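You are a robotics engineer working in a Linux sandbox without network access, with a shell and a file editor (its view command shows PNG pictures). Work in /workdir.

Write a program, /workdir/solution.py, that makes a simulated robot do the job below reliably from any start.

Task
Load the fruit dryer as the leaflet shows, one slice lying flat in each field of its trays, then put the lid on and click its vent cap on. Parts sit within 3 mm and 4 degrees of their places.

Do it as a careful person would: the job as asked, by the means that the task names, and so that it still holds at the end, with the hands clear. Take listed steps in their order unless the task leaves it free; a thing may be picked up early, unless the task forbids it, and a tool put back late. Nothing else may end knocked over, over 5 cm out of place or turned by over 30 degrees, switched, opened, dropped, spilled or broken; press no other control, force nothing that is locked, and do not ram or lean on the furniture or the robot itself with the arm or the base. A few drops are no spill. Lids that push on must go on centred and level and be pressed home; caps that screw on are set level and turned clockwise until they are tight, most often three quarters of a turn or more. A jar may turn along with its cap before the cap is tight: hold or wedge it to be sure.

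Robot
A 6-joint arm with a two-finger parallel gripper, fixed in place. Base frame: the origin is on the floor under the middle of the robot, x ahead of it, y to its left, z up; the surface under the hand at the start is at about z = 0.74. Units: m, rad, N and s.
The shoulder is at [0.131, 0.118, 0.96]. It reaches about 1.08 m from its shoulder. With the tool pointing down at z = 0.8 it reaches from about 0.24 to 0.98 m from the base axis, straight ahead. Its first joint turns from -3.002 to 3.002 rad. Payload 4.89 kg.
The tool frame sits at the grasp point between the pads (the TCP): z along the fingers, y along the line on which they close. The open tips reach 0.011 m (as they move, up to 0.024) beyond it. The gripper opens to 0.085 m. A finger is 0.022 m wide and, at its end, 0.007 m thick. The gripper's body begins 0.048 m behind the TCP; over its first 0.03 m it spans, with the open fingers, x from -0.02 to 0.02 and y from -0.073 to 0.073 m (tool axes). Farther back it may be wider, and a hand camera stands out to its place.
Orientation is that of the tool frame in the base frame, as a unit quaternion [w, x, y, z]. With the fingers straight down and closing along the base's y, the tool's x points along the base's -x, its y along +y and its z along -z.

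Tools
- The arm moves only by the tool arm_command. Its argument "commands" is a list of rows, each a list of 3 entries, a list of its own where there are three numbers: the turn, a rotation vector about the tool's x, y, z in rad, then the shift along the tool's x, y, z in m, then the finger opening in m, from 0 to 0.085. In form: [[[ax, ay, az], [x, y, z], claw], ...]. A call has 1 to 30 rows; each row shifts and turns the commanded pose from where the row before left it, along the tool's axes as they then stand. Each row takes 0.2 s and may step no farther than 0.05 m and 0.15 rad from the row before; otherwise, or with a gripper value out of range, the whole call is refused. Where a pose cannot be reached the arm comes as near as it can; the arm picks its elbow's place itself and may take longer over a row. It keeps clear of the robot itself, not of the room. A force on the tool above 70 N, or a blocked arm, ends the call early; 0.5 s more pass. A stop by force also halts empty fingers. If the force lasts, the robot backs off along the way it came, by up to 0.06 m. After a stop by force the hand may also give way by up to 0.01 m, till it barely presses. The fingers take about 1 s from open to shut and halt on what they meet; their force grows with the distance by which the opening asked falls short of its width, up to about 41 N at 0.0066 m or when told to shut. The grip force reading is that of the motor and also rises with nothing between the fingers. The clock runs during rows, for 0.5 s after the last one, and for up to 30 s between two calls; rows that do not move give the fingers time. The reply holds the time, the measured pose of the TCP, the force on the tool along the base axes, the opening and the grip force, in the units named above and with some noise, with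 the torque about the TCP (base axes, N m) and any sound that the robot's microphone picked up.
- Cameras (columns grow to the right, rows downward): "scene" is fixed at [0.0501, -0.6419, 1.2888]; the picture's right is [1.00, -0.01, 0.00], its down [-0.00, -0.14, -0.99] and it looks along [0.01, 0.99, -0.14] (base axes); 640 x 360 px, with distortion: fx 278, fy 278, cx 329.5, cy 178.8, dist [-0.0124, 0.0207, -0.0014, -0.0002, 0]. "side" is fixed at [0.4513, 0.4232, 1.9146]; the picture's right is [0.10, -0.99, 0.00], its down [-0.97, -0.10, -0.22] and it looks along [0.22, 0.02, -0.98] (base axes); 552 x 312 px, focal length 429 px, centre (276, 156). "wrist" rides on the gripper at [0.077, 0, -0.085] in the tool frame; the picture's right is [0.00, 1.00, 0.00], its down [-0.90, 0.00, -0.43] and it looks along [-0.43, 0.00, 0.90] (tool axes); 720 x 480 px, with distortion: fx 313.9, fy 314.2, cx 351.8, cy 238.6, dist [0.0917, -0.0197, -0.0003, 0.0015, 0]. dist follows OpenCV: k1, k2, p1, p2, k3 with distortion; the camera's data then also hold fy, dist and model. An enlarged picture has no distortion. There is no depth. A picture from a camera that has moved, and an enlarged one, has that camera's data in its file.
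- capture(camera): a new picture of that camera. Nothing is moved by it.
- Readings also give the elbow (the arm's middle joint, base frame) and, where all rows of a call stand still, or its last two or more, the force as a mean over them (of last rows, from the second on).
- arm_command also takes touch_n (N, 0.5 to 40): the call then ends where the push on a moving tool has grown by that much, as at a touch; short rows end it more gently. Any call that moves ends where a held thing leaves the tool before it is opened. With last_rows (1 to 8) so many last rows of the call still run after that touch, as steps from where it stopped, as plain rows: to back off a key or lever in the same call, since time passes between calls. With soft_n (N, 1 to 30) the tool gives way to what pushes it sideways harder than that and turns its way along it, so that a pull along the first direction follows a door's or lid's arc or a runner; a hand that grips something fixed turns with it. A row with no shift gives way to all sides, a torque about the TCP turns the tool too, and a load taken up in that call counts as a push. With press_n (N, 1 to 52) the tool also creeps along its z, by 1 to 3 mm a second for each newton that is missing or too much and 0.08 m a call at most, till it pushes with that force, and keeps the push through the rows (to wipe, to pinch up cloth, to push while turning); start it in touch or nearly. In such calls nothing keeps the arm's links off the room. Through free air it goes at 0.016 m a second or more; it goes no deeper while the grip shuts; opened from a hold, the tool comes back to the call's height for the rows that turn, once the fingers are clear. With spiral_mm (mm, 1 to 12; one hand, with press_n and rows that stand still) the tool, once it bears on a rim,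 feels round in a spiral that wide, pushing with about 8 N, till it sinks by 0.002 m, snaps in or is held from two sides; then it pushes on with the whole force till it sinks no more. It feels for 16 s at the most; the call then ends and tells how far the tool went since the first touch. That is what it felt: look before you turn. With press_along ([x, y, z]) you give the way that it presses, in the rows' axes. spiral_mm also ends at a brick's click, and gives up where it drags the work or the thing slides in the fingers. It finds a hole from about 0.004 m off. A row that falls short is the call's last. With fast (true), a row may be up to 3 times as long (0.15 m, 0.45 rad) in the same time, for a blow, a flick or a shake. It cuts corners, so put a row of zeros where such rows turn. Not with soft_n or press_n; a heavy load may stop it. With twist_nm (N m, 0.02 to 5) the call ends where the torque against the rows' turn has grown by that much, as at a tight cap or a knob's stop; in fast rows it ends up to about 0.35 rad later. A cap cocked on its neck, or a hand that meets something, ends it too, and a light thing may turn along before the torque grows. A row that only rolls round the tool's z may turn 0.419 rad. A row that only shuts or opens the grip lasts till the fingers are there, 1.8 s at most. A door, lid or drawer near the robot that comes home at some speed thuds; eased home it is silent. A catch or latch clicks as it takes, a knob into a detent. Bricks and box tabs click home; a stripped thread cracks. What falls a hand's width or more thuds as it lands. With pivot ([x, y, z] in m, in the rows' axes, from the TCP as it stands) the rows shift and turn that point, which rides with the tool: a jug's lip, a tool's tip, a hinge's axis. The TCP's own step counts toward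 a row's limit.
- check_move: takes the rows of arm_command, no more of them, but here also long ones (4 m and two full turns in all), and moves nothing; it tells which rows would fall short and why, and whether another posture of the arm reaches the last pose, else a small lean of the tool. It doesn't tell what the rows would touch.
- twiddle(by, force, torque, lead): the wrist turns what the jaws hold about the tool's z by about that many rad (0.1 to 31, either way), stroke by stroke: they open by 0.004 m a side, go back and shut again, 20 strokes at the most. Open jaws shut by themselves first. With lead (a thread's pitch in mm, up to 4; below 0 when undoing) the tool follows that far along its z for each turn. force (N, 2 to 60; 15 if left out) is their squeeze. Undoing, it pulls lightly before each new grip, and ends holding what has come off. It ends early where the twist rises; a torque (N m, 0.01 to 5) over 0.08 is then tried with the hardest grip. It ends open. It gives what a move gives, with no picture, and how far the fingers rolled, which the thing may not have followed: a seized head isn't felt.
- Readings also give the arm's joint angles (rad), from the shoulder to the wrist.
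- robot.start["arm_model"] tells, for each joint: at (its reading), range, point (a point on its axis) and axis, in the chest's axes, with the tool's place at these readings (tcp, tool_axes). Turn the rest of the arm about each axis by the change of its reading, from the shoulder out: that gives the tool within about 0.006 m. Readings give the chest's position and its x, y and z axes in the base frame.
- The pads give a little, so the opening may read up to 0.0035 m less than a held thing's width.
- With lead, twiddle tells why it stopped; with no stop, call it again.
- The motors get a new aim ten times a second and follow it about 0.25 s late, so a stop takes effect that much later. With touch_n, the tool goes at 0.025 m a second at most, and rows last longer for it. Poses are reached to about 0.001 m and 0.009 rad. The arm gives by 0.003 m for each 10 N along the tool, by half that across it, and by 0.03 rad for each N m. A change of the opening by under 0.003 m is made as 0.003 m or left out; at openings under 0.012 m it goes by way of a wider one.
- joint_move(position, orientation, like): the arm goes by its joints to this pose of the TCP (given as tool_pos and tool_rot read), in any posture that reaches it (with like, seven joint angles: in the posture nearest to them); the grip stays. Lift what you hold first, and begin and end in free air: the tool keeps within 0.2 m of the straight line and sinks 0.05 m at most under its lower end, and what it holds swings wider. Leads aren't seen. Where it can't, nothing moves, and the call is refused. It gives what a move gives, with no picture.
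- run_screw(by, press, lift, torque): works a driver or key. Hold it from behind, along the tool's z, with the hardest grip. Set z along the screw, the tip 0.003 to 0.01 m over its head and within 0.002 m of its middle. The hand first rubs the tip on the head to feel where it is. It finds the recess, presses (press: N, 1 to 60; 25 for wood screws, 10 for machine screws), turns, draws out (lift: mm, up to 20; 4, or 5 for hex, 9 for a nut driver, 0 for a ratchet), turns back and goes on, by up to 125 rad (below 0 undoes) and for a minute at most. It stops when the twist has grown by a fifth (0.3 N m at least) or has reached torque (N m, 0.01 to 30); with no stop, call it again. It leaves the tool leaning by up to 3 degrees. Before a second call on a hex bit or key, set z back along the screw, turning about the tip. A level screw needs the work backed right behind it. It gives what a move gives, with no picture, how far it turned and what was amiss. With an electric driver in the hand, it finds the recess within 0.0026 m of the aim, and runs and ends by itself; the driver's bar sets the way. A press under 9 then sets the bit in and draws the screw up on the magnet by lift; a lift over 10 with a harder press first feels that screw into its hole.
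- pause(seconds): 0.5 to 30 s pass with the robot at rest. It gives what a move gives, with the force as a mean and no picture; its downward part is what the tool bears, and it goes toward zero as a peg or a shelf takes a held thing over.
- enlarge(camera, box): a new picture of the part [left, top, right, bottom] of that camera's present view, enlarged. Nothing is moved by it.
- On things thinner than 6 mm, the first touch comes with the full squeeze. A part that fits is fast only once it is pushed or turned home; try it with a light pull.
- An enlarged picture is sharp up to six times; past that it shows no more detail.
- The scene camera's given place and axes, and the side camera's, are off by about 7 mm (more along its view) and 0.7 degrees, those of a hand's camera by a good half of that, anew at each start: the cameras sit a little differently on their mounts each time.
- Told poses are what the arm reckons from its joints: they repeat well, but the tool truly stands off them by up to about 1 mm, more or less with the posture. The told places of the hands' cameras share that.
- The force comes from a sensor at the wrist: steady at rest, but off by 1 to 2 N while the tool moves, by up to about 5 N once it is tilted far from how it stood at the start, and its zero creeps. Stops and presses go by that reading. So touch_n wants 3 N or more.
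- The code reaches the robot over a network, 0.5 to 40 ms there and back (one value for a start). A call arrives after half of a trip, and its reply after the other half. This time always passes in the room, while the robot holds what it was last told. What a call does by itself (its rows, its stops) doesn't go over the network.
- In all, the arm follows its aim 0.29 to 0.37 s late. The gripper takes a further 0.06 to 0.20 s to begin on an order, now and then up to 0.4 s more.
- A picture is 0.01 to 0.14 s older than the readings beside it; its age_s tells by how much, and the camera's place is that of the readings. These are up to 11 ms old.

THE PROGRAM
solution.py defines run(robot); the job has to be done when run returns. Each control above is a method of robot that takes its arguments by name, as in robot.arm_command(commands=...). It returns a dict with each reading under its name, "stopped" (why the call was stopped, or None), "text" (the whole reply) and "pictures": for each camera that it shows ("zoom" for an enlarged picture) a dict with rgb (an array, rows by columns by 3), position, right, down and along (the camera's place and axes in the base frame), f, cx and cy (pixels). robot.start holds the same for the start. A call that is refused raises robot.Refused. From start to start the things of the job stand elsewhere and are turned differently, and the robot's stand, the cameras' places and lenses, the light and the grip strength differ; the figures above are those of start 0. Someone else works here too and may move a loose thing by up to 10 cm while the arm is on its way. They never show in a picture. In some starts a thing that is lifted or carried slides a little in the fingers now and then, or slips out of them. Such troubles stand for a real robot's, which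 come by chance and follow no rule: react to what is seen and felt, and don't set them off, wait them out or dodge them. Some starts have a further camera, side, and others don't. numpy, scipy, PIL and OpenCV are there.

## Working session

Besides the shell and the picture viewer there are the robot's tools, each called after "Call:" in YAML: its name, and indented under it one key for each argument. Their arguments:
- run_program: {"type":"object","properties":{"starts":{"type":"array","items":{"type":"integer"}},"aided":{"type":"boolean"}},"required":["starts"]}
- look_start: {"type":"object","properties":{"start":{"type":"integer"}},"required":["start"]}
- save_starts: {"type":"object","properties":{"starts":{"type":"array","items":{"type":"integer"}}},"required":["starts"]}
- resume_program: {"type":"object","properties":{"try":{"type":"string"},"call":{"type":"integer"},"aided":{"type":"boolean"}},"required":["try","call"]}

Start 0 reads:
time_s: 0.0
tool_pos: [0.5611, -0.1457, 1.0226]
tool_rot: [-0.001, -0.001, 1.0, 0.001]
ft_force: [0.0, 0.0, 0.0]
moment: [0.0, 0.0, 0.0]
width: 0.0851
gripper_force: 0.0
joint angles: [-0.543, 0.073, 0.0, 1.805, 1.878, 1.571, -0.545]
elbow: [0.091, -0.0101, 1.3842]
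chest position: [0.0001, -0.0001, 0.9599]
chest axes: [[1.0, 0.0004, 0.0], [-0.0004, 1.0, 0.0], [0.0, 0.0, 1.0]]
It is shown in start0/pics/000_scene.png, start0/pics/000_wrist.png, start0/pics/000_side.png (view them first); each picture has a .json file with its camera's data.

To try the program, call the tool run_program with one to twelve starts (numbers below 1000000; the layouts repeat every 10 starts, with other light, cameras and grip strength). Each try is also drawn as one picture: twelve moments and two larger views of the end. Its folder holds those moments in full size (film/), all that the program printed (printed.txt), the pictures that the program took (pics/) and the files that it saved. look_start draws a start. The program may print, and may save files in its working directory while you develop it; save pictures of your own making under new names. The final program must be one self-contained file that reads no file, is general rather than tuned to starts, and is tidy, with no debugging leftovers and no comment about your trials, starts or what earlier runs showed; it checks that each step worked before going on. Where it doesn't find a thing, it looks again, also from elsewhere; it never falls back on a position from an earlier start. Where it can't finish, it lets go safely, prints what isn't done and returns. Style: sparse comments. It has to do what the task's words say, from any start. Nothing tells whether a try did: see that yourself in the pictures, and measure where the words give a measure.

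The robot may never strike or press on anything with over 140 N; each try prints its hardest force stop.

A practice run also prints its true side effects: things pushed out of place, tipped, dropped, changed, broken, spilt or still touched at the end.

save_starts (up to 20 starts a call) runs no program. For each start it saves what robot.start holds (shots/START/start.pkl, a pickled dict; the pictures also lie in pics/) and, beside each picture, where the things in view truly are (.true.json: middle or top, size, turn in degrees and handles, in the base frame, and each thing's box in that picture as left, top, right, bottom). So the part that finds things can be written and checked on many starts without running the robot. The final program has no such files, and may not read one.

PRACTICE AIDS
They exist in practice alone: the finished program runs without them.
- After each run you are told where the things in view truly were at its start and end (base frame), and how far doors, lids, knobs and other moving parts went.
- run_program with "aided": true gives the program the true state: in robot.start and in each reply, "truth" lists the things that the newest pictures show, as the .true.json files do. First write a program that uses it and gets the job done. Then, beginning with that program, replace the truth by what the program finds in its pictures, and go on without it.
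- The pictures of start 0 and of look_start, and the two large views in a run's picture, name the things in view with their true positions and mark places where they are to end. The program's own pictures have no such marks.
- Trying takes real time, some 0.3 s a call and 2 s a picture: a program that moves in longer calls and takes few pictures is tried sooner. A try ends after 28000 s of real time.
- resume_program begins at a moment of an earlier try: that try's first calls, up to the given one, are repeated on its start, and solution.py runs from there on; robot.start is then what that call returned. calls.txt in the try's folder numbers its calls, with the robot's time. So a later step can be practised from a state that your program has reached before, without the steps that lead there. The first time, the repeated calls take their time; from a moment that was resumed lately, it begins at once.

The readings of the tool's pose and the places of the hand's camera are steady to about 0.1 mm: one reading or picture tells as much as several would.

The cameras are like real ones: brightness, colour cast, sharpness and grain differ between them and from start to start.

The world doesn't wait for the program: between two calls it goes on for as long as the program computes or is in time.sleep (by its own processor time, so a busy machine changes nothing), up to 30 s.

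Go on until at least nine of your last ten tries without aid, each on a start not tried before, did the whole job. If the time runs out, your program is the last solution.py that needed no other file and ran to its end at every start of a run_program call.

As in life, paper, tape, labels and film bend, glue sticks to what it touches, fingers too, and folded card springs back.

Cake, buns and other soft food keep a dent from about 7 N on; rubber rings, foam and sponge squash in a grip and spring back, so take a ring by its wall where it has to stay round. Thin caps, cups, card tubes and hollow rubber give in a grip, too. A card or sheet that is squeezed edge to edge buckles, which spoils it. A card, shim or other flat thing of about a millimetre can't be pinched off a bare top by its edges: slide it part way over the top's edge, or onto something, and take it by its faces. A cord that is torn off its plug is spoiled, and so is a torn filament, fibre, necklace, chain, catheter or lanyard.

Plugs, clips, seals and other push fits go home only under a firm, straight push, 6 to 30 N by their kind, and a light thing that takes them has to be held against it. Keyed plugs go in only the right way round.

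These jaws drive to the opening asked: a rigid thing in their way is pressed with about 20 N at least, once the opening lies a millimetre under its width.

```bash
cd /workdir; ls -laR . | head -50; cat start0/pics/*.json; nproc; free -g; python3 -c "import cv2, numpy, scipy; print(cv2.__version__, numpy.__version__, scipy.__version__)"; python3 --version
```

```text
.:
total 16
drwxr-xr-x  4 agent agent 4096 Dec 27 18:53 .
drwxr-xr-x 22 root  root  4096 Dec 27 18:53 ..
drwxr-xr-x  2 agent agent 4096 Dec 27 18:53 pics
drwxr-xr-x  3 agent agent 4096 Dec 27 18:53 start0

./pics:
total 8
drwxr-xr-x 2 agent agent 4096 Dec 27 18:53 .
drwxr-xr-x 4 agent agent 4096 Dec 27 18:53 ..

./start0:
total 12
drwxr-xr-x 3 agent agent 4096 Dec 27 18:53 .
drwxr-xr-x 4 agent agent 4096 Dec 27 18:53 ..
drwxr-xr-x 2 agent agent 4096 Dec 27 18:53 pics

./start0/pics:
total 1084
drwxr-xr-x 2 agent agent   4096 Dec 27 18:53 .
drwxr-xr-x 3 agent agent   4096 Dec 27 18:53 ..
-rw-r--r-- 1 agent agent    276 Jan  1  1970 000_scene.json
-rw-r--r-- 1 agent agent 332627 Jan  1  1970 000_scene.png
-rw-r--r-- 1 agent agent    198 Jan  1  1970 000_side.json
-rw-r--r-- 1 agent agent 309002 Jan  1  1970 000_side.png
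-rw-r--r-- 1 agent agent    274 Jan  1  1970 000_wrist.json
-rw-r--r-- 1 agent agent 439413 Jan  1  1970 000_wrist.png
{"position": [0.0501, -0.6419, 1.2888], "right": [1.0, -0.0087, 0.0], "down": [-0.0012, -0.1396, -0.9902], "along": [0.0086, 0.9902, -0.1396], "f": 278.0, "cx": 329.5, "cy": 178.8, "fy": 278.0, "dist": [-0.0124, 0.0207, -0.0014, -0.0002, 0], "model": "radial", "age_s": 0.117}{"position": [0.4513, 0.4232, 1.9146], "right": [0.1006, -0.9949, 0.0], "down": [-0.9707, -0.0982, -0.2193], "along": [0.2182, 0.0221, -0.9757], "f": 428.6, "cx": 276.0, "cy": 156.0, "age_s": 0.095}{"position": [0.4851, -0.1462, 1.1075], "right": [-0.0014, 1.0, 0.0017], "down": [0.9034, 0.0005, 0.4288], "along": [0.4288, 0.002, -0.9034], "f": 313.9, "cx": 351.8, "cy": 238.6, "fy": 314.2, "dist": [0.0917, -0.0197, -0.0003, 0.0015, 0], "model": "radial", "age_s": 0.112}2
               total        used        free      shared  buff/cache   available
Mem:               3           0           3           0           0           3
Swap:              0           0           0
4.12.0 2.3.5 1.16.1
Python 3.13.15
```

View /workdir/start0/pics/000_scene.png

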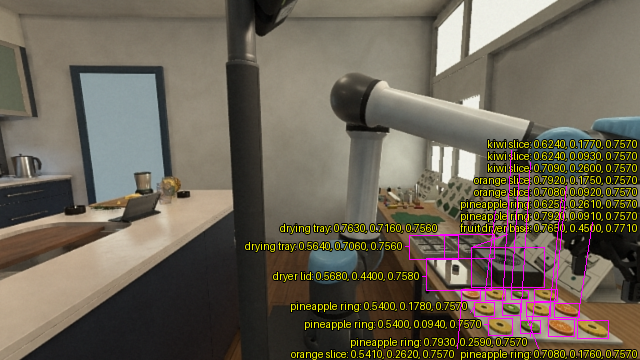

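View /workdir/start0/pics/000_wrist.png

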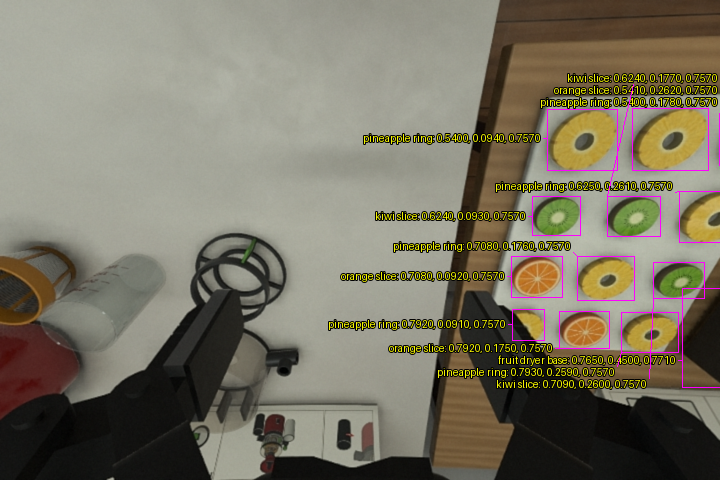

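View /workdir/start0/pics/000_side.png

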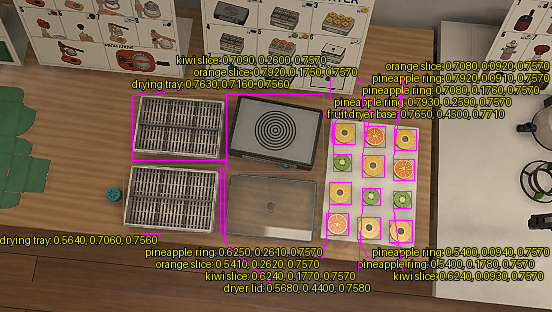

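Call:
save_starts:
  starts: [0,1,2,3,4,5,6,7,8,9,10,11,12,13,14,15,16,17,18,19]

```text
shots/0: start.pkl, pics/000_scene.true.json, pics/000_wrist.true.json, pics/000_side.true.json
shots/1: start.pkl, pics/000_scene.true.json, pics/000_wrist.true.json, pics/000_side.true.json
shots/2: start.pkl, pics/000_scene.true.json, pics/000_wrist.true.json, pics/000_side.true.json
shots/3: start.pkl, pics/000_scene.true.json, pics/000_wrist.true.json, pics/000_side.true.json
shots/4: start.pkl, pics/000_scene.true.json, pics/000_wrist.true.json, pics/000_side.true.json
shots/5: start.pkl, pics/000_scene.true.json, pics/000_wrist.true.json, pics/000_side.true.json
shots/6: start.pkl, pics/000_scene.true.json, pics/000_wrist.true.json, pics/000_side.true.json
shots/7: start.pkl, pics/000_scene.true.json, pics/000_wrist.true.json, pics/000_side.true.json
shots/8: start.pkl, pics/000_scene.true.json, pics/000_wrist.true.json, pics/000_side.true.json
shots/9: start.pkl, pics/000_scene.true.json, pics/000_wrist.true.json, pics/000_side.true.json
shots/10: start.pkl, pics/000_scene.true.json, pics/000_wrist.true.json, pics/000_side.true.json
shots/11: start.pkl, pics/000_scene.true.json, pics/000_wrist.true.json, pics/000_side.true.json
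shots/12: start.pkl, pics/000_scene.true.json, pics/000_wrist.true.json, pics/000_side.true.json
shots/13: start.pkl, pics/000_scene.true.json, pics/000_wrist.true.json, pics/000_side.true.json
shots/14: start.pkl, pics/000_scene.true.json, pics/000_wrist.true.json, pics/000_side.true.json
shots/15: start.pkl, pics/000_scene.true.json, pics/000_wrist.true.json, pics/000_side.true.json
shots/16: start.pkl, pics/000_scene.true.json, pics/000_wrist.true.json, pics/000_side.true.json
shots/17: start.pkl, pics/000_scene.true.json, pics/000_wrist.true.json, pics/000_side.true.json
shots/18: start.pkl, pics/000_scene.true.json, pics/000_wrist.true.json, pics/000_side.true.json
shots/19: start.pkl, pics/000_scene.true.json, pics/000_wrist.true.json, pics/000_side.true.json
```

```bash
cd /workdir; ls -la shots/0 shots/0/pics; cat shots/0/pics/000_side.true.json; echo; python3 -c "
import pickle
d=pickle.load(open('shots/0/start.pkl','rb'))
for k,v in d.items():
    if k=='pictures':
        for c,p in v.items(): print(c,{a:(b.shape if a=='rgb' else b) for a,b in p.items()})
    else: print(k,repr(v))
"
```

```text
shots/0:
total 2208
drwxr-xr-x  3 agent agent    4096 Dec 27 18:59 .
drwxr-xr-x 22 agent agent    4096 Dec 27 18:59 ..
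drwxr-xr-x  2 agent agent    4096 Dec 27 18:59 pics
-rw-r--r--  1 agent agent 2247963 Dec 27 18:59 start.pkl

shots/0/pics:
total 1056
drwxr-xr-x 2 agent agent   4096 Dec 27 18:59 .
drwxr-xr-x 3 agent agent   4096 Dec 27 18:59 ..
-rw-r--r-- 1 agent agent    276 Jan  1  1970 000_scene.json
-rw-r--r-- 1 agent agent 321077 Jan  1  1970 000_scene.png
-rw-r--r-- 1 agent agent   2795 Jan  1  1970 000_scene.true.json
-rw-r--r-- 1 agent agent    198 Jan  1  1970 000_side.json
-rw-r--r-- 1 agent agent 288827 Jan  1  1970 000_side.png
-rw-r--r-- 1 agent agent   2793 Jan  1  1970 000_side.true.json
-rw-r--r-- 1 agent agent    274 Jan  1  1970 000_wrist.json
-rw-r--r-- 1 agent agent 432367 Jan  1  1970 000_wrist.png
-rw-r--r-- 1 agent agent   2708 Jan  1  1970 000_wrist.true.json
{"time_s": 0.0, "things": [{"name": "fruit dryer base", "centre": [0.765, 0.45, 0.771], "size": [0.236, 0.173, 0.063], "yaw": -95.0, "tilt": 0, "foot_top_z": [0.74, 0.803], "box": [226, 94, 323, 171]}, {"name": "drying tray", "centre": [0.564, 0.706, 0.756], "size": [0.236, 0.164, 0.033], "yaw": -89.0, "tilt": 0, "foot_top_z": [0.74, 0.773], "box": [123, 165, 220, 233]}, {"name": "pineapple ring", "centre": [0.793, 0.259, 0.757], "size": [0.058, 0.058, 0.01], "yaw": -91.0, "tilt": 0, "foot_top_z": [0.752, 0.762], "box": [334, 123, 355, 144]}, {"name": "pineapple ring", "centre": [0.708, 0.176, 0.757], "size": [0.058, 0.058, 0.01], "yaw": -24.0, "tilt": 0, "foot_top_z": [0.752, 0.762], "box": [362, 155, 384, 177]}, {"name": "pineapple ring", "centre": [0.54, 0.094, 0.757], "size": [0.058, 0.058, 0.01], "yaw": 43.0, "tilt": 0, "foot_top_z": [0.752, 0.762], "box": [389, 220, 412, 242]}, {"name": "pineapple ring", "centre": [0.792, 0.091, 0.757], "size": [0.058, 0.058, 0.01], "yaw": 110.0, "tilt": 0, "foot_top_z":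 [0.752, 0.762], "box": [394, 129, 416, 150]}, {"name": "pineapple ring", "centre": [0.625, 0.261, 0.757], "size": [0.058, 0.058, 0.01], "yaw": 177.0, "tilt": 0, "foot_top_z": [0.752, 0.762], "box": [329, 182, 351, 204]}, {"name": "pineapple ring", "centre": [0.54, 0.178, 0.757], "size": [0.058, 0.058, 0.01], "yaw": -116.0, "tilt": 0, "foot_top_z": [0.752, 0.762], "box": [357, 217, 380, 239]}, {"name": "drying tray", "centre": [0.763, 0.716, 0.756], "size": [0.236, 0.164, 0.033], "yaw": -89.0, "tilt": 0, "foot_top_z": [0.74, 0.773], "box": [132, 95, 226, 160]}, {"name": "orange slice", "centre": [0.708, 0.092, 0.757], "size": [0.056, 0.056, 0.01], "yaw": -91.0, "tilt": 0, "foot_top_z": [0.752, 0.762], "box": [393, 159, 414, 180]}, {"name": "orange slice", "centre": [0.541, 0.262, 0.757], "size": [0.056, 0.056, 0.01], "yaw": -24.0, "tilt": 0, "foot_top_z": [0.752, 0.762], "box": [326, 213, 348, 235]}, {"name": "orange slice", "centre": [0.792, 0.175, 0.757], "size": [0.056, 0.056, 0.01], "yaw": 43.0, "tilt": 0, "foot_top_z": [0.752, 0.762], "box": [364, 126, 385, 147]}, {"name": "kiwi slice", "centre": [0.709, 0.26, 0.757], "size": [0.046, 0.046, 0.01], "yaw": 110.0, "tilt": 0, "foot_top_z": [0.752, 0.762], "box": [333, 154, 351, 171]}, {"name": "kiwi slice", "centre": [0.624, 0.093, 0.757], "size": [0.046, 0.046, 0.01], "yaw": 177.0, "tilt": 0, "foot_top_z": [0.752, 0.762], "box": [393, 191, 411, 208]}, {"name": "kiwi slice", "centre": [0.624, 0.177, 0.757], "size": [0.046, 0.046, 0.01], "yaw": -116.0, "tilt": 0, "foot_top_z": [0.752, 0.762], "box": [362, 188, 380, 205]}, {"name": "dryer lid", "centre": [0.568, 0.44, 0.758], "size": [0.236, 0.164, 0.036], "yaw": -90.0, "tilt": 0, "foot_top_z": [0.74, 0.776], "box": [224, 173, 317, 243]}]}
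stopped None
text 'time_s: 0.0\ntool_pos: [0.5611, -0.1457, 1.0226]\ntool_rot: [-0.001, -0.001, 1.0, 0.001]\nft_force: [0.0, 0.0, 0.0]\nmoment: [0.0, 0.0, 0.0]\nwidth: 0.0851\ngripper_force: 0.0\njoint angles: [-0.543, 0.073, 0.0, 1.805, 1.878, 1.571, -0.545]\nelbow: [0.091, -0.0101, 1.3842]\nchest position: [0.0001, -0.0001, 0.9599]\nchest axes: [[1.0, 0.0004, 0.0], [-0.0004, 1.0, 0.0], [0.0, 0.0, 1.0]]'
time_s 0.0
tool_pos [0.5611, -0.1457, 1.0226]
tool_rot [-0.001, -0.001, 1.0, 0.001]
ft_force [0.0, 0.0, 0.0]
moment [0.0, 0.0, 0.0]
width 0.0851
gripper_force 0.0
joint angles [-0.543, 0.073, 0.0, 1.805, 1.878, 1.571, -0.545]
elbow [0.091, -0.0101, 1.3842]
chest position [0.0001, -0.0001, 0.9599]
chest axes [[1.0, 0.0004, 0.0], [-0.0004, 1.0, 0.0], [0.0, 0.0, 1.0]]
scene {'position': array([ 0.0501, -0.6419,  1.2888]), 'right': array([ 1.    , -0.0087,  0.    ]), 'down': array([-0.0012, -0.1396, -0.9902]), 'along': array([ 0.0086,  0.9902, -0.1396]), 'f': 278.0, 'cx': 329.5, 'cy': 178.8, 'fy': 278.0, 'dist': array([-0.0124,  0.0207, -0.0014, -0.0002,  0.    ]), 'model': 'radial', 'age_s': 0.117, 'rgb': (360, 640, 3)}
wrist {'position': array([ 0.4851, -0.1462,  1.1075]), 'right': array([-0.0014,  1.    ,  0.0017]), 'down': array([9.034e-01, 5.000e-04, 4.288e-01]), 'along': array([ 0.4288,  0.002 , -0.9034]), 'f': 313.9, 'cx': 351.8, 'cy': 238.6, 'fy': 314.2, 'dist': array([ 0.0917, -0.0197, -0.0003,  0.0015,  0.    ]), 'model': 'radial', 'age_s': 0.112, 'rgb': (480, 720, 3)}
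side {'position': array([0.4513, 0.4232, 1.9146]), 'right': array([ 0.1006, -0.9949,  0.    ]), 'down': array([-0.9707, -0.0982, -0.2193]), 'along': array([ 0.2182,  0.0221, -0.9757]), 'f': 428.6, 'cx': 276.0, 'cy': 156.0, 'age_s': 0.095, 'rgb': (312, 552, 3)}
arm_model {'at': [-0.5435, 0.074, 0.0, 1.80554, 1.87745, 1.57045, -0.54542], 'range': [[-2.96706, 2.96706], [-1.65806, 1.95477], [0.0, 0.0], [0.03491, 2.86234], [-1.15192, 4.76475], [-2.96706, 2.96706], [-3.05433, 3.05433]], 'point': [[0.06, 0.0, 0.0], [0.1314, 0.1181, 0.0], [0.1314, 0.1181, 0.0], [0.0905, -0.0103, 0.4238], [0.4102, -0.2034, 0.3047], [0.4759, -0.0947, 0.3047], [0.5613, -0.1463, 0.2045]], 'axis': [[0.0, 0.0, 1.0], [0.5171, 0.8559, 0.0], [0.0, 0.0, 0.0], [0.5171, 0.8559, 0.0], [-0.5171, -0.8559, 0.0], [-0.8559, 0.5171, 0.002], [-0.0016, 0.0013, -1.0]], 'slides': [False, False, False, False, False, False, False], 'tcp': [0.5611, -0.1461, 0.0625], 'tool_axes': [[-1.0, -0.0019, 0.0016], [-0.0019, 1.0, 0.0014], [-0.0016, 0.0013, -1.0]]}
```

```bash
cd /workdir; cat > /tmp/a.py <<'E'
import json,pickle,cv2,numpy as np
for s in range(20):
    d=pickle.load(open(f'shots/{s}/start.pkl','rb'))
    th={}
    for c in ['side','scene','wrist']:
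        for t in json.load(open(f'shots/{s}/pics/000_{c}.true.json'))['things']:
            th[(t['name'],tuple(t['centre']))]=t
    print('==',s,d['tool_pos'],d['tool_rot'],d['arm_model']['point'][1],d['chest position'],d['joint angles'])
    for c,p in d['pictures'].items(): print('   ',c,p['rgb'].shape,p['position'],p['along'],p['f'])
    sl=[]
    for k,t in sorted(th.items()):
        if 'slice' in k[0] or 'ring' in k[0]: sl.append((k[0][:4],t['centre'],t['size'][0],t['size'][2]))
        else: print('   ',t['name'],t['centre'],t['size'],t['yaw'],t['foot_top_z'])
    if s<10: print('   ',sl)
E
python3 /tmp/a.py
```

```text
== 0 [0.5611, -0.1457, 1.0226] [-0.001, -0.001, 1.0, 0.001] [0.1314, 0.1181, 0.0] [0.0001, -0.0001, 0.9599] [-0.543, 0.073, 0.0, 1.805, 1.878, 1.571, -0.545]
    scene (360, 640, 3) [ 0.0501 -0.6419  1.2888] [ 0.0086  0.9902 -0.1396] 278.0
    wrist (480, 720, 3) [ 0.4851 -0.1462  1.1075] [ 0.4288  0.002  -0.9034] 313.9
    side (312, 552, 3) [0.4513 0.4232 1.9146] [ 0.2182  0.0221 -0.9757] 428.6
    dryer lid [0.568, 0.44, 0.758] [0.236, 0.164, 0.036] -90.0 [0.74, 0.776]
    drying tray [0.564, 0.706, 0.756] [0.236, 0.164, 0.033] -89.0 [0.74, 0.773]
    drying tray [0.763, 0.716, 0.756] [0.236, 0.164, 0.033] -89.0 [0.74, 0.773]
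    fruit dryer base [0.765, 0.45, 0.771] [0.236, 0.173, 0.063] -95.0 [0.74, 0.803]
    [('kiwi', [0.624, 0.093, 0.757], 0.046, 0.01), ('kiwi', [0.624, 0.177, 0.757], 0.046, 0.01), ('kiwi', [0.709, 0.26, 0.757], 0.046, 0.01), ('oran', [0.541, 0.262, 0.757], 0.056, 0.01), ('oran', [0.708, 0.092, 0.757], 0.056, 0.01), ('oran', [0.792, 0.175, 0.757], 0.056, 0.01), ('pine', [0.54, 0.094, 0.757], 0.058, 0.01), ('pine', [0.54, 0.178, 0.757], 0.058, 0.01), ('pine', [0.625, 0.261, 0.757], 0.058, 0.01), ('pine', [0.708, 0.176, 0.757], 0.058, 0.01), ('pine', [0.792, 0.091, 0.757], 0.058, 0.01), ('pine', [0.793, 0.259, 0.757], 0.058, 0.01)]
== 1 [0.5832, 0.0865, 1.0268] [0.0, 0.0, 1.0, 0.0] [0.0727, 0.1374, 0.0] [-0.0, 0.0003, 0.9598] [-0.093, 0.089, 0.0, 1.778, 1.868, 1.571, -0.093]
    scene (360, 640, 3) [ 0.399  -0.4938  1.2847] [-0.1232  0.75   -0.6499] 266.7
    wrist (480, 720, 3) [0.5067 0.0868 1.1116] [ 4.293e-01  5.000e-04 -9.032e-01] 313.9
    side (312, 552, 3) [0.3104 0.8022 2.1173] [ 0.1949 -0.2688 -0.9433] 402.0
    dryer lid [0.568, 0.44, 0.758] [0.236, 0.164, 0.036] -90.0 [0.74, 0.776]
    drying tray [0.554, 0.72, 0.756] [0.236, 0.164, 0.033] -89.0 [0.74, 0.773]
    drying tray [0.775, 0.705, 0.756] [0.236, 0.164, 0.033] -99.0 [0.74, 0.773]
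    fruit dryer base [0.768, 0.44, 0.771] [0.236, 0.173, 0.063] -89.0 [0.74, 0.803]
    [('kiwi', [0.596, 0.17, 0.757], 0.046, 0.01), ('kiwi', [0.599, 0.086, 0.757], 0.046, 0.01), ('kiwi', [0.678, 0.256, 0.757], 0.046, 0.01), ('oran', [0.51, 0.251, 0.757], 0.056, 0.01), ('oran', [0.683, 0.088, 0.757], 0.056, 0.01), ('oran', [0.764, 0.174, 0.757], 0.056, 0.01), ('pine', [0.512, 0.167, 0.757], 0.058, 0.01), ('pine', [0.515, 0.083, 0.757], 0.058, 0.01), ('pine', [0.594, 0.254, 0.757], 0.058, 0.01), ('pine', [0.68, 0.172, 0.757], 0.058, 0.01), ('pine', [0.762, 0.258, 0.757], 0.058, 0.01), ('pine', [0.766, 0.09, 0.757], 0.058, 0.01)]
== 2 [0.6356, 0.0168, 1.0986] [0.0, 0.0, 1.0, 0.0] [0.0882, 0.1351, 0.0] [0.0, -0.0001, 0.9599] [-0.206, 0.166, 0.0, 1.504, 1.669, 1.571, -0.206]
    scene (360, 640, 3) [ 0.2197 -0.6437  1.4448] [-0.043  0.768 -0.639] 219.3
    wrist (480, 720, 3) [0.559  0.016  1.1835] [ 0.4308  0.0014 -0.9024] 313.9
    side (312, 552, 3) [0.4338 0.5234 1.8334] [ 0.1827 -0.1035 -0.9777] 375.7
    dryer lid [0.568, 0.44, 0.758] [0.236, 0.164, 0.036] -90.0 [0.74, 0.776]
    drying tray [0.565, 0.708, 0.756] [0.236, 0.164, 0.033] -95.0 [0.74, 0.773]
    drying tray [0.782, 0.718, 0.756] [0.236, 0.164, 0.033] -87.0 [0.74, 0.773]
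    fruit dryer base [0.765, 0.456, 0.771] [0.236, 0.173, 0.063] -89.0 [0.74, 0.803]
    [('kiwi', [0.634, 0.159, 0.757], 0.046, 0.01), ('kiwi', [0.639, 0.075, 0.757], 0.046, 0.01), ('kiwi', [0.713, 0.248, 0.757], 0.046, 0.01), ('oran', [0.546, 0.238, 0.757], 0.056, 0.01), ('oran', [0.723, 0.08, 0.757], 0.056, 0.01), ('oran', [0.802, 0.169, 0.757], 0.056, 0.01), ('pine', [0.551, 0.154, 0.757], 0.058, 0.01), ('pine', [0.556, 0.07, 0.757], 0.058, 0.01), ('pine', [0.629, 0.243, 0.757], 0.058, 0.01), ('pine', [0.718, 0.164, 0.757], 0.058, 0.01), ('pine', [0.797, 0.253, 0.757], 0.058, 0.01), ('pine', [0.807, 0.085, 0.757], 0.058, 0.01)]
== 3 [0.1753, 0.421, 1.1037] [0.0, 0.0, 1.0, 0.0] [-0.0555, 0.0755, 0.0] [-0.0002, 0.0, 0.9599] [0.991, -0.178, 0.0, 1.833, 1.655, 1.571, 0.991]
    scene (360, 640, 3) [ 0.052  -0.4927  1.2869] [ 0.2471  0.8914 -0.38  ] 256.7
    wrist (480, 720, 3) [0.099  0.4212 1.1885] [ 4.286e-01 -8.000e-04 -9.035e-01] 313.9
    side (312, 552, 3) [0.2996 0.7849 1.8242] [ 0.1963 -0.3401 -0.9197] 309.9
    dryer lid [0.57, 0.441, 0.758] [0.236, 0.164, 0.036] -89.0 [0.74, 0.776]
    drying tray [0.585, 0.72, 0.756] [0.236, 0.164, 0.033] -91.0 [0.74, 0.773]
    drying tray [0.778, 0.713, 0.756] [0.236, 0.164, 0.033] -84.0 [0.74, 0.773]
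    fruit dryer base [0.761, 0.44, 0.771] [0.236, 0.173, 0.063] -90.0 [0.74, 0.803]
    [('kiwi', [0.592, 0.09, 0.757], 0.046, 0.01), ('kiwi', [0.592, 0.174, 0.757], 0.046, 0.01), ('kiwi', [0.677, 0.258, 0.757], 0.046, 0.01), ('oran', [0.509, 0.258, 0.757], 0.056, 0.01), ('oran', [0.676, 0.09, 0.757], 0.056, 0.01), ('oran', [0.76, 0.174, 0.757], 0.056, 0.01), ('pine', [0.508, 0.09, 0.757], 0.058, 0.01), ('pine', [0.508, 0.174, 0.757], 0.058, 0.01), ('pine', [0.593, 0.258, 0.757], 0.058, 0.01), ('pine', [0.676, 0.174, 0.757], 0.058, 0.01), ('pine', [0.76, 0.09, 0.757], 0.058, 0.01), ('pine', [0.761, 0.258, 0.757], 0.058, 0.01)]
== 4 [0.4122, -0.1391, 1.0294] [0.001, -0.001, 1.0, -0.001] [0.1529, 0.1021, 0.0] [-0.0, 0.0001, 0.96] [-0.738, -0.302, 0.0, 2.117, 1.815, 1.571, -0.74]
    scene (360, 640, 3) [0.0565 0.4985 1.2853] [ 0.8009 -0.1842 -0.5698] 245.5
    wrist (480, 720, 3) [ 0.3353 -0.1384  1.1141] [ 4.310e-01 -3.000e-04 -9.023e-01] 313.9
    side (312, 552, 3) [0.6288 0.4534 1.96  ] [ 0.0322 -0.0401 -0.9987] 313.9
    dryer lid [0.568, 0.445, 0.758] [0.236, 0.164, 0.036] -91.0 [0.74, 0.776]
    drying tray [0.565, 0.716, 0.756] [0.236, 0.164, 0.033] -90.0 [0.74, 0.773]
    drying tray [0.768, 0.692, 0.756] [0.236, 0.164, 0.033] -92.0 [0.74, 0.773]
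    fruit dryer base [0.767, 0.432, 0.771] [0.236, 0.173, 0.063] -86.0 [0.74, 0.803]
    [('kiwi', [0.629, 0.078, 0.757], 0.046, 0.01), ('kiwi', [0.63, 0.162, 0.757], 0.046, 0.01), ('kiwi', [0.714, 0.245, 0.757], 0.046, 0.01), ('oran', [0.546, 0.247, 0.757], 0.056, 0.01), ('oran', [0.713, 0.077, 0.757], 0.056, 0.01), ('oran', [0.798, 0.161, 0.757], 0.056, 0.01), ('pine', [0.545, 0.079, 0.757], 0.058, 0.01), ('pine', [0.546, 0.163, 0.757], 0.058, 0.01), ('pine', [0.63, 0.246, 0.757], 0.058, 0.01), ('pine', [0.714, 0.161, 0.757], 0.058, 0.01), ('pine', [0.797, 0.077, 0.757], 0.058, 0.01), ('pine', [0.798, 0.245, 0.757], 0.058, 0.01)]
== 5 [0.3827, 0.2115, 1.0607] [0.001, 0.0, 1.0, 0.0] [0.0291, 0.1345, 0.0] [0.0, -0.0001, 0.9599] [0.225, -0.298, 0.0, 2.033, 1.735, 1.571, 0.225]
    scene (360, 640, 3) [ 0.0532 -0.4937  1.2859] [ 0.3924  0.7728 -0.4987] 276.3
    wrist (480, 720, 3) [0.3058 0.2123 1.1454] [ 0.4306 -0.0011 -0.9025] 313.9
    side (312, 552, 3) [0.4154 0.3793 1.8395] [ 0.2526  0.0489 -0.9663] 428.6
    dryer lid [0.575, 0.436, 0.758] [0.236, 0.164, 0.036] -86.0 [0.74, 0.776]
    drying tray [0.571, 0.698, 0.756] [0.236, 0.164, 0.033] -91.0 [0.74, 0.773]
    drying tray [0.77, 0.707, 0.756] [0.236, 0.164, 0.033] -92.0 [0.74, 0.773]
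    fruit dryer base [0.769, 0.424, 0.771] [0.236, 0.173, 0.063] -89.0 [0.74, 0.803]
    [('kiwi', [0.623, 0.073, 0.757], 0.046, 0.01), ('kiwi', [0.623, 0.157, 0.757], 0.046, 0.01), ('kiwi', [0.707, 0.241, 0.757], 0.046, 0.01), ('oran', [0.539, 0.241, 0.757], 0.056, 0.01), ('oran', [0.707, 0.073, 0.757], 0.056, 0.01), ('oran', [0.791, 0.157, 0.757], 0.056, 0.01), ('pine', [0.539, 0.073, 0.757], 0.058, 0.01), ('pine', [0.539, 0.157, 0.757], 0.058, 0.01), ('pine', [0.623, 0.241, 0.757], 0.058, 0.01), ('pine', [0.707, 0.157, 0.757], 0.058, 0.01), ('pine', [0.791, 0.073, 0.757], 0.058, 0.01), ('pine', [0.791, 0.241, 0.757], 0.058, 0.01)]
== 6 [0.5521, 0.0974, 1.0735] [0.001, -0.001, 1.0, 0.0] [0.0704, 0.1376, 0.0] [0.0, -0.0002, 0.96] [-0.075, -0.007, 0.0, 1.756, 1.751, 1.571, -0.077]
    scene (360, 640, 3) [ 0.0484 -0.6427  1.2867] [-0.1956  0.8983 -0.3935] 203.0
    wrist (480, 720, 3) [0.4754 0.0963 1.1583] [ 0.4318  0.0015 -0.902 ] 313.9
    side (312, 552, 3) [0.4149 0.573  1.8181] [ 0.2018 -0.1549 -0.9671] 332.2
    dryer lid [0.579, 0.448, 0.758] [0.236, 0.164, 0.036] -93.0 [0.74, 0.776]
    drying tray [0.566, 0.722, 0.756] [0.236, 0.164, 0.033] -89.0 [0.74, 0.773]
    drying tray [0.774, 0.714, 0.756] [0.236, 0.164, 0.033] -89.0 [0.74, 0.773]
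    fruit dryer base [0.775, 0.456, 0.771] [0.236, 0.173, 0.063] -89.0 [0.74, 0.803]
    [('kiwi', [0.646, 0.095, 0.757], 0.046, 0.01), ('kiwi', [0.646, 0.179, 0.757], 0.046, 0.01), ('kiwi', [0.731, 0.262, 0.757], 0.046, 0.01), ('oran', [0.563, 0.264, 0.757], 0.056, 0.01), ('oran', [0.73, 0.094, 0.757], 0.056, 0.01), ('oran', [0.814, 0.177, 0.757], 0.056, 0.01), ('pine', [0.562, 0.096, 0.757], 0.058, 0.01), ('pine', [0.562, 0.18, 0.757], 0.058, 0.01), ('pine', [0.647, 0.263, 0.757], 0.058, 0.01), ('pine', [0.73, 0.178, 0.757], 0.058, 0.01), ('pine', [0.814, 0.093, 0.757], 0.058, 0.01), ('pine', [0.815, 0.261, 0.757], 0.058, 0.01)]
== 7 [0.2221, 0.5185, 1.0068] [-0.001, 0.001, 1.0, 0.0] [-0.0575, 0.0724, 0.0] [-0.0001, 0.0001, 0.9599] [1.018, 0.136, 0.0, 1.778, 1.915, 1.571, 1.019]
    scene (360, 640, 3) [ 0.398  -0.4947  1.4442] [-0.2526  0.6481 -0.7184] 236.2
    wrist (480, 720, 3) [0.1439 0.5185 1.0911] [ 4.300e-01 -6.000e-04 -9.028e-01] 313.9
    side (312, 552, 3) [0.2586 0.5452 1.8476] [ 0.3423 -0.1211 -0.9317] 428.6
    dryer lid [0.566, 0.454, 0.758] [0.236, 0.164, 0.036] -91.0 [0.74, 0.776]
    drying tray [0.558, 0.717, 0.756] [0.236, 0.164, 0.033] -93.0 [0.74, 0.773]
    drying tray [0.775, 0.72, 0.756] [0.236, 0.164, 0.033] -89.0 [0.74, 0.773]
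    fruit dryer base [0.763, 0.455, 0.771] [0.236, 0.173, 0.063] -92.0 [0.74, 0.803]
    [('kiwi', [0.599, 0.162, 0.757], 0.046, 0.01), ('kiwi', [0.604, 0.078, 0.757], 0.046, 0.01), ('kiwi', [0.678, 0.251, 0.757], 0.046, 0.01), ('oran', [0.511, 0.241, 0.757], 0.056, 0.01), ('oran', [0.688, 0.083, 0.757], 0.056, 0.01), ('oran', [0.767, 0.172, 0.757], 0.056, 0.01), ('pine', [0.515, 0.157, 0.757], 0.058, 0.01), ('pine', [0.52, 0.073, 0.757], 0.058, 0.01), ('pine', [0.594, 0.246, 0.757], 0.058, 0.01), ('pine', [0.683, 0.167, 0.757], 0.058, 0.01), ('pine', [0.762, 0.255, 0.757], 0.058, 0.01), ('pine', [0.772, 0.088, 0.757], 0.058, 0.01)]
== 8 [0.4455, 0.2559, 1.0103] [0.0, 0.0, 1.0, 0.0] [0.0203, 0.1322, 0.0] [-0.0001, 0.0, 0.96] [0.291, -0.063, 0.0, 1.976, 1.915, 1.571, 0.291]
    scene (360, 640, 3) [ 0.2237 -0.6437  1.2865] [ 0.4578  0.7781 -0.43  ] 219.3
    wrist (480, 720, 3) [0.369  0.2567 1.0953] [ 0.4314  0.0014 -0.9022] 313.9
    side (312, 552, 3) [0.4096 0.6637 1.7948] [ 0.2177 -0.2123 -0.9527] 327.1
    dryer lid [0.56, 0.449, 0.758] [0.236, 0.164, 0.036] -89.0 [0.74, 0.776]
    drying tray [0.577, 0.713, 0.756] [0.236, 0.164, 0.033] -89.0 [0.74, 0.773]
    drying tray [0.777, 0.7, 0.756] [0.236, 0.164, 0.033] -83.0 [0.74, 0.773]
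    fruit dryer base [0.761, 0.429, 0.771] [0.236, 0.173, 0.063] -89.0 [0.74, 0.803]
    [('kiwi', [0.597, 0.158, 0.757], 0.046, 0.01), ('kiwi', [0.601, 0.074, 0.757], 0.046, 0.01), ('kiwi', [0.677, 0.246, 0.757], 0.046, 0.01), ('oran', [0.51, 0.239, 0.757], 0.056, 0.01), ('oran', [0.685, 0.078, 0.757], 0.056, 0.01), ('oran', [0.765, 0.166, 0.757], 0.056, 0.01), ('pine', [0.513, 0.155, 0.757], 0.058, 0.01), ('pine', [0.517, 0.071, 0.757], 0.058, 0.01), ('pine', [0.593, 0.242, 0.757], 0.058, 0.01), ('pine', [0.681, 0.162, 0.757], 0.058, 0.01), ('pine', [0.761, 0.25, 0.757], 0.058, 0.01), ('pine', [0.769, 0.082, 0.757], 0.058, 0.01)]
== 9 [0.5551, 0.2443, 1.1037] [0.001, -0.001, 1.0, 0.0] [0.0308, 0.1349, 0.0] [0.0, -0.0, 0.96] [0.213, 0.106, 0.0, 1.559, 1.667, 1.571, 0.213]
    scene (360, 640, 3) [ 0.3997 -0.642   1.2883] [-0.0366  0.9768 -0.2111] 265.0
    wrist (480, 720, 3) [0.4783 0.2452 1.1887] [ 4.313e-01  3.000e-04 -9.022e-01] 313.9
    side (312, 552, 3) [0.3867 0.7187 1.7955] [ 0.1977 -0.2767 -0.9404] 291.2
    dryer lid [0.565, 0.439, 0.758] [0.236, 0.164, 0.036] -97.0 [0.74, 0.776]
    drying tray [0.555, 0.718, 0.756] [0.236, 0.164, 0.033] -92.0 [0.74, 0.773]
    drying tray [0.767, 0.71, 0.756] [0.236, 0.164, 0.033] -90.0 [0.74, 0.773]
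    fruit dryer base [0.763, 0.455, 0.771] [0.236, 0.173, 0.063] -90.0 [0.74, 0.803]
    [('kiwi', [0.6, 0.081, 0.757], 0.046, 0.01), ('kiwi', [0.605, 0.165, 0.757], 0.046, 0.01), ('kiwi', [0.693, 0.245, 0.757], 0.046, 0.01), ('oran', [0.525, 0.254, 0.757], 0.056, 0.01), ('oran', [0.684, 0.077, 0.757], 0.056, 0.01), ('oran', [0.773, 0.157, 0.757], 0.056, 0.01), ('pine', [0.517, 0.086, 0.757], 0.058, 0.01), ('pine', [0.521, 0.17, 0.757], 0.058, 0.01), ('pine', [0.609, 0.249, 0.757], 0.058, 0.01), ('pine', [0.689, 0.161, 0.757], 0.058, 0.01), ('pine', [0.768, 0.073, 0.757], 0.058, 0.01), ('pine', [0.777, 0.241, 0.757], 0.058, 0.01)]
== 10 [0.5334, 0.1721, 1.0055] [0.0, 0.001, 1.0, 0.0] [0.0491, 0.1376, 0.0] [0.0001, -0.0, 0.96] [0.079, 0.044, 0.0, 1.885, 1.929, 1.571, 0.08]
    scene (360, 640, 3) [ 0.2251 -0.6441  1.4474] [ 0.6259  0.7121 -0.318 ] 267.7
    wrist (480, 720, 3) [0.4572 0.1716 1.0901] [ 0.4311 -0.0012 -0.9024] 313.9
    side (312, 552, 3) [0.3565 0.5199 1.7921] [ 0.2808 -0.1197 -0.9523] 383.5
    dryer lid [0.568, 0.44, 0.758] [0.236, 0.164, 0.036] -90.0 [0.74, 0.776]
    drying tray [0.564, 0.706, 0.756] [0.236, 0.164, 0.033] -89.0 [0.74, 0.773]
    drying tray [0.764, 0.715, 0.756] [0.236, 0.164, 0.033] -89.0 [0.74, 0.773]
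    fruit dryer base [0.765, 0.45, 0.771] [0.236, 0.173, 0.063] -95.0 [0.74, 0.803]
== 11 [0.5914, -0.2081, 1.0525] [0.0, -0.001, 1.0, 0.0] [0.1392, 0.113, 0.0] [0.0001, -0.0, 0.96] [-0.611, 0.171, 0.0, 1.616, 1.787, 1.571, -0.611]
    scene (360, 640, 3) [ 0.223  -0.4929  1.2872] [ 0.3751  0.8644 -0.3349] 226.6
    wrist (480, 720, 3) [ 0.5151 -0.209   1.1375] [ 4.299e-01  5.000e-04 -9.028e-01] 313.9
    side (312, 552, 3) [0.3792 0.6538 1.8895] [ 0.1771 -0.2113 -0.9612] 333.7
    dryer lid [0.568, 0.44, 0.758] [0.236, 0.164, 0.036] -90.0 [0.74, 0.776]
    drying tray [0.554, 0.72, 0.756] [0.236, 0.164, 0.033] -89.0 [0.74, 0.773]
    drying tray [0.775, 0.705, 0.756] [0.236, 0.164, 0.033] -99.0 [0.74, 0.773]
    fruit dryer base [0.768, 0.44, 0.771] [0.236, 0.173, 0.063] -89.0 [0.74, 0.803]
== 12 [0.5517, -0.1001, 1.0896] [0.0, 0.0, 1.0, 0.0] [0.1227, 0.1229, 0.0] [-0.0, 0.0001, 0.9597] [-0.471, -0.012, 0.0, 1.719, 1.707, 1.571, -0.471]
    scene (360, 640, 3) [ 0.0554 -0.4963  1.285 ] [ 0.6567  0.4531 -0.6029] 246.8
    wrist (480, 720, 3) [ 0.4739 -0.1007  1.1745] [ 0.4313 -0.     -0.9022] 313.9
    side (312, 552, 3) [0.2855 0.3939 1.8385] [ 0.3873  0.0541 -0.9204] 428.6
    dryer lid [0.568, 0.44, 0.758] [0.236, 0.164, 0.036] -90.0 [0.74, 0.776]
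    drying tray [0.565, 0.708, 0.756] [0.236, 0.164, 0.033] -95.0 [0.74, 0.773]
    drying tray [0.782, 0.719, 0.756] [0.236, 0.164, 0.033] -87.0 [0.74, 0.773]
    fruit dryer base [0.765, 0.456, 0.771] [0.236, 0.173, 0.063] -89.0 [0.74, 0.803]
== 13 [0.5267, 0.1084, 1.0353] [-0.001, 0.0, 1.0, 0.0] [0.0676, 0.1378, 0.0] [-0.0003, -0.0002, 0.9598] [-0.056, -0.038, 0.0, 1.887, 1.847, 1.571, -0.054]
    scene (360, 640, 3) [0.0567 0.499  1.2854] [ 0.818  -0.1295 -0.5604] 281.4
    wrist (480, 720, 3) [0.4507 0.1089 1.1203] [ 4.295e-01 -8.000e-04 -9.030e-01] 313.9
    side (312, 552, 3) [0.3025 0.4659 1.7821] [ 0.3855 -0.0146 -0.9226] 428.6
    dryer lid [0.57, 0.441, 0.758] [0.236, 0.164, 0.036] -89.0 [0.74, 0.776]
    drying tray [0.584, 0.721, 0.756] [0.236, 0.164, 0.033] -91.0 [0.74, 0.773]
    drying tray [0.778, 0.713, 0.756] [0.236, 0.164, 0.033] -84.0 [0.74, 0.773]
    fruit dryer base [0.76, 0.44, 0.771] [0.236, 0.173, 0.063] -90.0 [0.74, 0.803]
== 14 [0.4668, 0.2671, 1.1071] [0.001, 0.0, 1.0, 0.0] [0.0189, 0.1318, 0.0] [0.0001, 0.0002, 0.96] [0.302, -0.054, 0.0, 1.714, 1.662, 1.571, 0.302]
    scene (360, 640, 3) [ 0.405  -0.4942  1.2872] [ 0.6143  0.7127 -0.3386] 290.4
    wrist (480, 720, 3) [0.3894 0.2671 1.1917] [ 0.4322 -0.0012 -0.9018] 313.9
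    side (312, 552, 3) [0.4439 0.5101 1.8378] [ 0.2185 -0.0648 -0.9737] 428.6
    dryer lid [0.568, 0.444, 0.758] [0.236, 0.164, 0.036] -91.0 [0.74, 0.776]
    drying tray [0.565, 0.715, 0.756] [0.236, 0.164, 0.033] -91.0 [0.74, 0.773]
    drying tray [0.768, 0.691, 0.756] [0.236, 0.164, 0.033] -92.0 [0.74, 0.773]
    fruit dryer base [0.767, 0.432, 0.771] [0.236, 0.173, 0.063] -86.0 [0.74, 0.803]
== 15 [0.5598, 0.025, 1.0412] [0.001, 0.0, 1.0, 0.0] [0.0902, 0.1346, 0.0] [-0.0001, 0.0, 0.9598] [-0.222, 0.009, 0.0, 1.826, 1.834, 1.571, -0.22]
    scene (360, 640, 3) [ 0.223  -0.4927  1.2881] [ 0.3677  0.9022 -0.2253] 221.7
    wrist (480, 720, 3) [0.4827 0.0257 1.1259] [ 0.4307 -0.0016 -0.9025] 313.9
    side (312, 552, 3) [0.7586 0.3405 1.8481] [-0.14    0.0145 -0.99  ] 387.9
    dryer lid [0.575, 0.436, 0.758] [0.236, 0.164, 0.036] -86.0 [0.74, 0.776]
    drying tray [0.571, 0.698, 0.756] [0.236, 0.164, 0.033] -91.0 [0.74, 0.773]
    drying tray [0.77, 0.707, 0.756] [0.236, 0.164, 0.033] -92.0 [0.74, 0.773]
    fruit dryer base [0.769, 0.424, 0.771] [0.236, 0.173, 0.063] -89.0 [0.74, 0.803]
== 16 [0.5371, 0.2307, 1.0486] [0.0, 0.0, 1.0, 0.0] [0.0333, 0.1354, 0.0] [0.0001, -0.0001, 0.9601] [0.195, 0.075, 0.0, 1.737, 1.812, 1.571, 0.195]
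    scene (360, 640, 3) [ 0.4057 -0.6453  1.4466] [ 0.6993  0.5853 -0.4104] 288.8
    wrist (480, 720, 3) [0.4603 0.2303 1.1333] [ 4.317e-01  4.000e-04 -9.020e-01] 313.9
    side (312, 552, 3) [0.4315 0.745  1.7892] [ 0.1906 -0.279  -0.9412] 284.2
    dryer lid [0.579, 0.448, 0.758] [0.236, 0.164, 0.036] -93.0 [0.74, 0.776]
    drying tray [0.566, 0.722, 0.756] [0.236, 0.164, 0.033] -89.0 [0.74, 0.773]
    drying tray [0.774, 0.714, 0.756] [0.236, 0.164, 0.033] -89.0 [0.74, 0.773]
    fruit dryer base [0.775, 0.456, 0.771] [0.236, 0.173, 0.063] -89.0 [0.74, 0.803]
== 17 [0.5273, 0.1899, 1.0574] [0.0, 0.0, 1.0, 0.0] [0.0439, 0.1371, 0.0] [-0.0, 0.0002, 0.9601] [0.117, 0.009, 0.0, 1.782, 1.791, 1.571, 0.117]
    scene (360, 640, 3) [ 0.0501 -0.4941  1.4443] [ 0.0136  0.7228 -0.6909] 230.7
    wrist (480, 720, 3) [0.45   0.1894 1.1422] [ 4.304e-01  2.000e-04 -9.027e-01] 313.9
    side (312, 552, 3) [0.4231 0.53   1.8367] [ 0.1603 -0.1189 -0.9799] 355.7
    dryer lid [0.566, 0.454, 0.758] [0.236, 0.164, 0.036] -91.0 [0.74, 0.776]
    drying tray [0.558, 0.717, 0.756] [0.236, 0.164, 0.033] -93.0 [0.74, 0.773]
    drying tray [0.775, 0.72, 0.756] [0.236, 0.164, 0.033] -89.0 [0.74, 0.773]
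    fruit dryer base [0.763, 0.455, 0.771] [0.236, 0.173, 0.063] -92.0 [0.74, 0.803]
== 18 [0.6064, 0.1146, 1.0215] [-0.001, 0.0, 1.0, 0.0] [0.0649, 0.1379, 0.0] [-0.0001, -0.0, 0.96] [-0.035, 0.161, 0.0, 1.71, 1.868, 1.571, -0.035]
    scene (360, 640, 3) [ 0.0572 -0.648   1.2867] [ 0.8834  0.2383 -0.4036] 199.8
    wrist (480, 720, 3) [0.5294 0.1143 1.1065] [ 0.4286 -0.0018 -0.9035] 313.9
    side (312, 552, 3) [0.4804 0.7428 1.7912] [ 0.1371 -0.2933 -0.9461] 282.1
    dryer lid [0.56, 0.45, 0.758] [0.236, 0.164, 0.036] -89.0 [0.74, 0.776]
    drying tray [0.576, 0.713, 0.756] [0.236, 0.164, 0.033] -89.0 [0.74, 0.773]
    drying tray [0.777, 0.7, 0.756] [0.236, 0.164, 0.033] -83.0 [0.74, 0.773]
    fruit dryer base [0.761, 0.43, 0.771] [0.236, 0.173, 0.063] -89.0 [0.74, 0.803]
== 19 [0.4016, 0.2467, 1.104] [0.0, 0.0, 1.0, 0.0] [0.019, 0.1318, 0.0] [0.0001, 0.0001, 0.9599] [0.302, -0.218, 0.0, 1.862, 1.646, 1.571, 0.302]
    scene (360, 640, 3) [ 0.4056 -0.6444  1.2878] [ 0.6821  0.6832 -0.2609] 274.1
    wrist (480, 720, 3) [0.325  0.246  1.1887] [ 0.4314  0.0011 -0.9022] 313.9
    side (312, 552, 3) [0.3377 0.5681 1.818 ] [ 0.3025 -0.102  -0.9477] 422.8
    dryer lid [0.565, 0.439, 0.758] [0.236, 0.164, 0.036] -97.0 [0.74, 0.776]
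    drying tray [0.555, 0.718, 0.756] [0.236, 0.164, 0.033] -92.0 [0.74, 0.773]
    drying tray [0.767, 0.71, 0.756] [0.236, 0.164, 0.033] -90.0 [0.74, 0.773]
    fruit dryer base [0.763, 0.455, 0.771] [0.236, 0.173, 0.063] -90.0 [0.74, 0.803]
```

```bash
cd /workdir; mkdir -p v; python3 -c "
import cv2,numpy as np
for k in range(2):
    ims=[cv2.resize(cv2.imread(f'shots/{s}/pics/000_side.png'),(828,468),interpolation=cv2.INTER_CUBIC) for s in range(k*6,k*6+6)]
    cv2.imwrite(f'v/side{k}.png',np.vstack([np.hstack(ims[i:i+2]) for i in (0,2,4)]))
"
```

```text
(no output)
```

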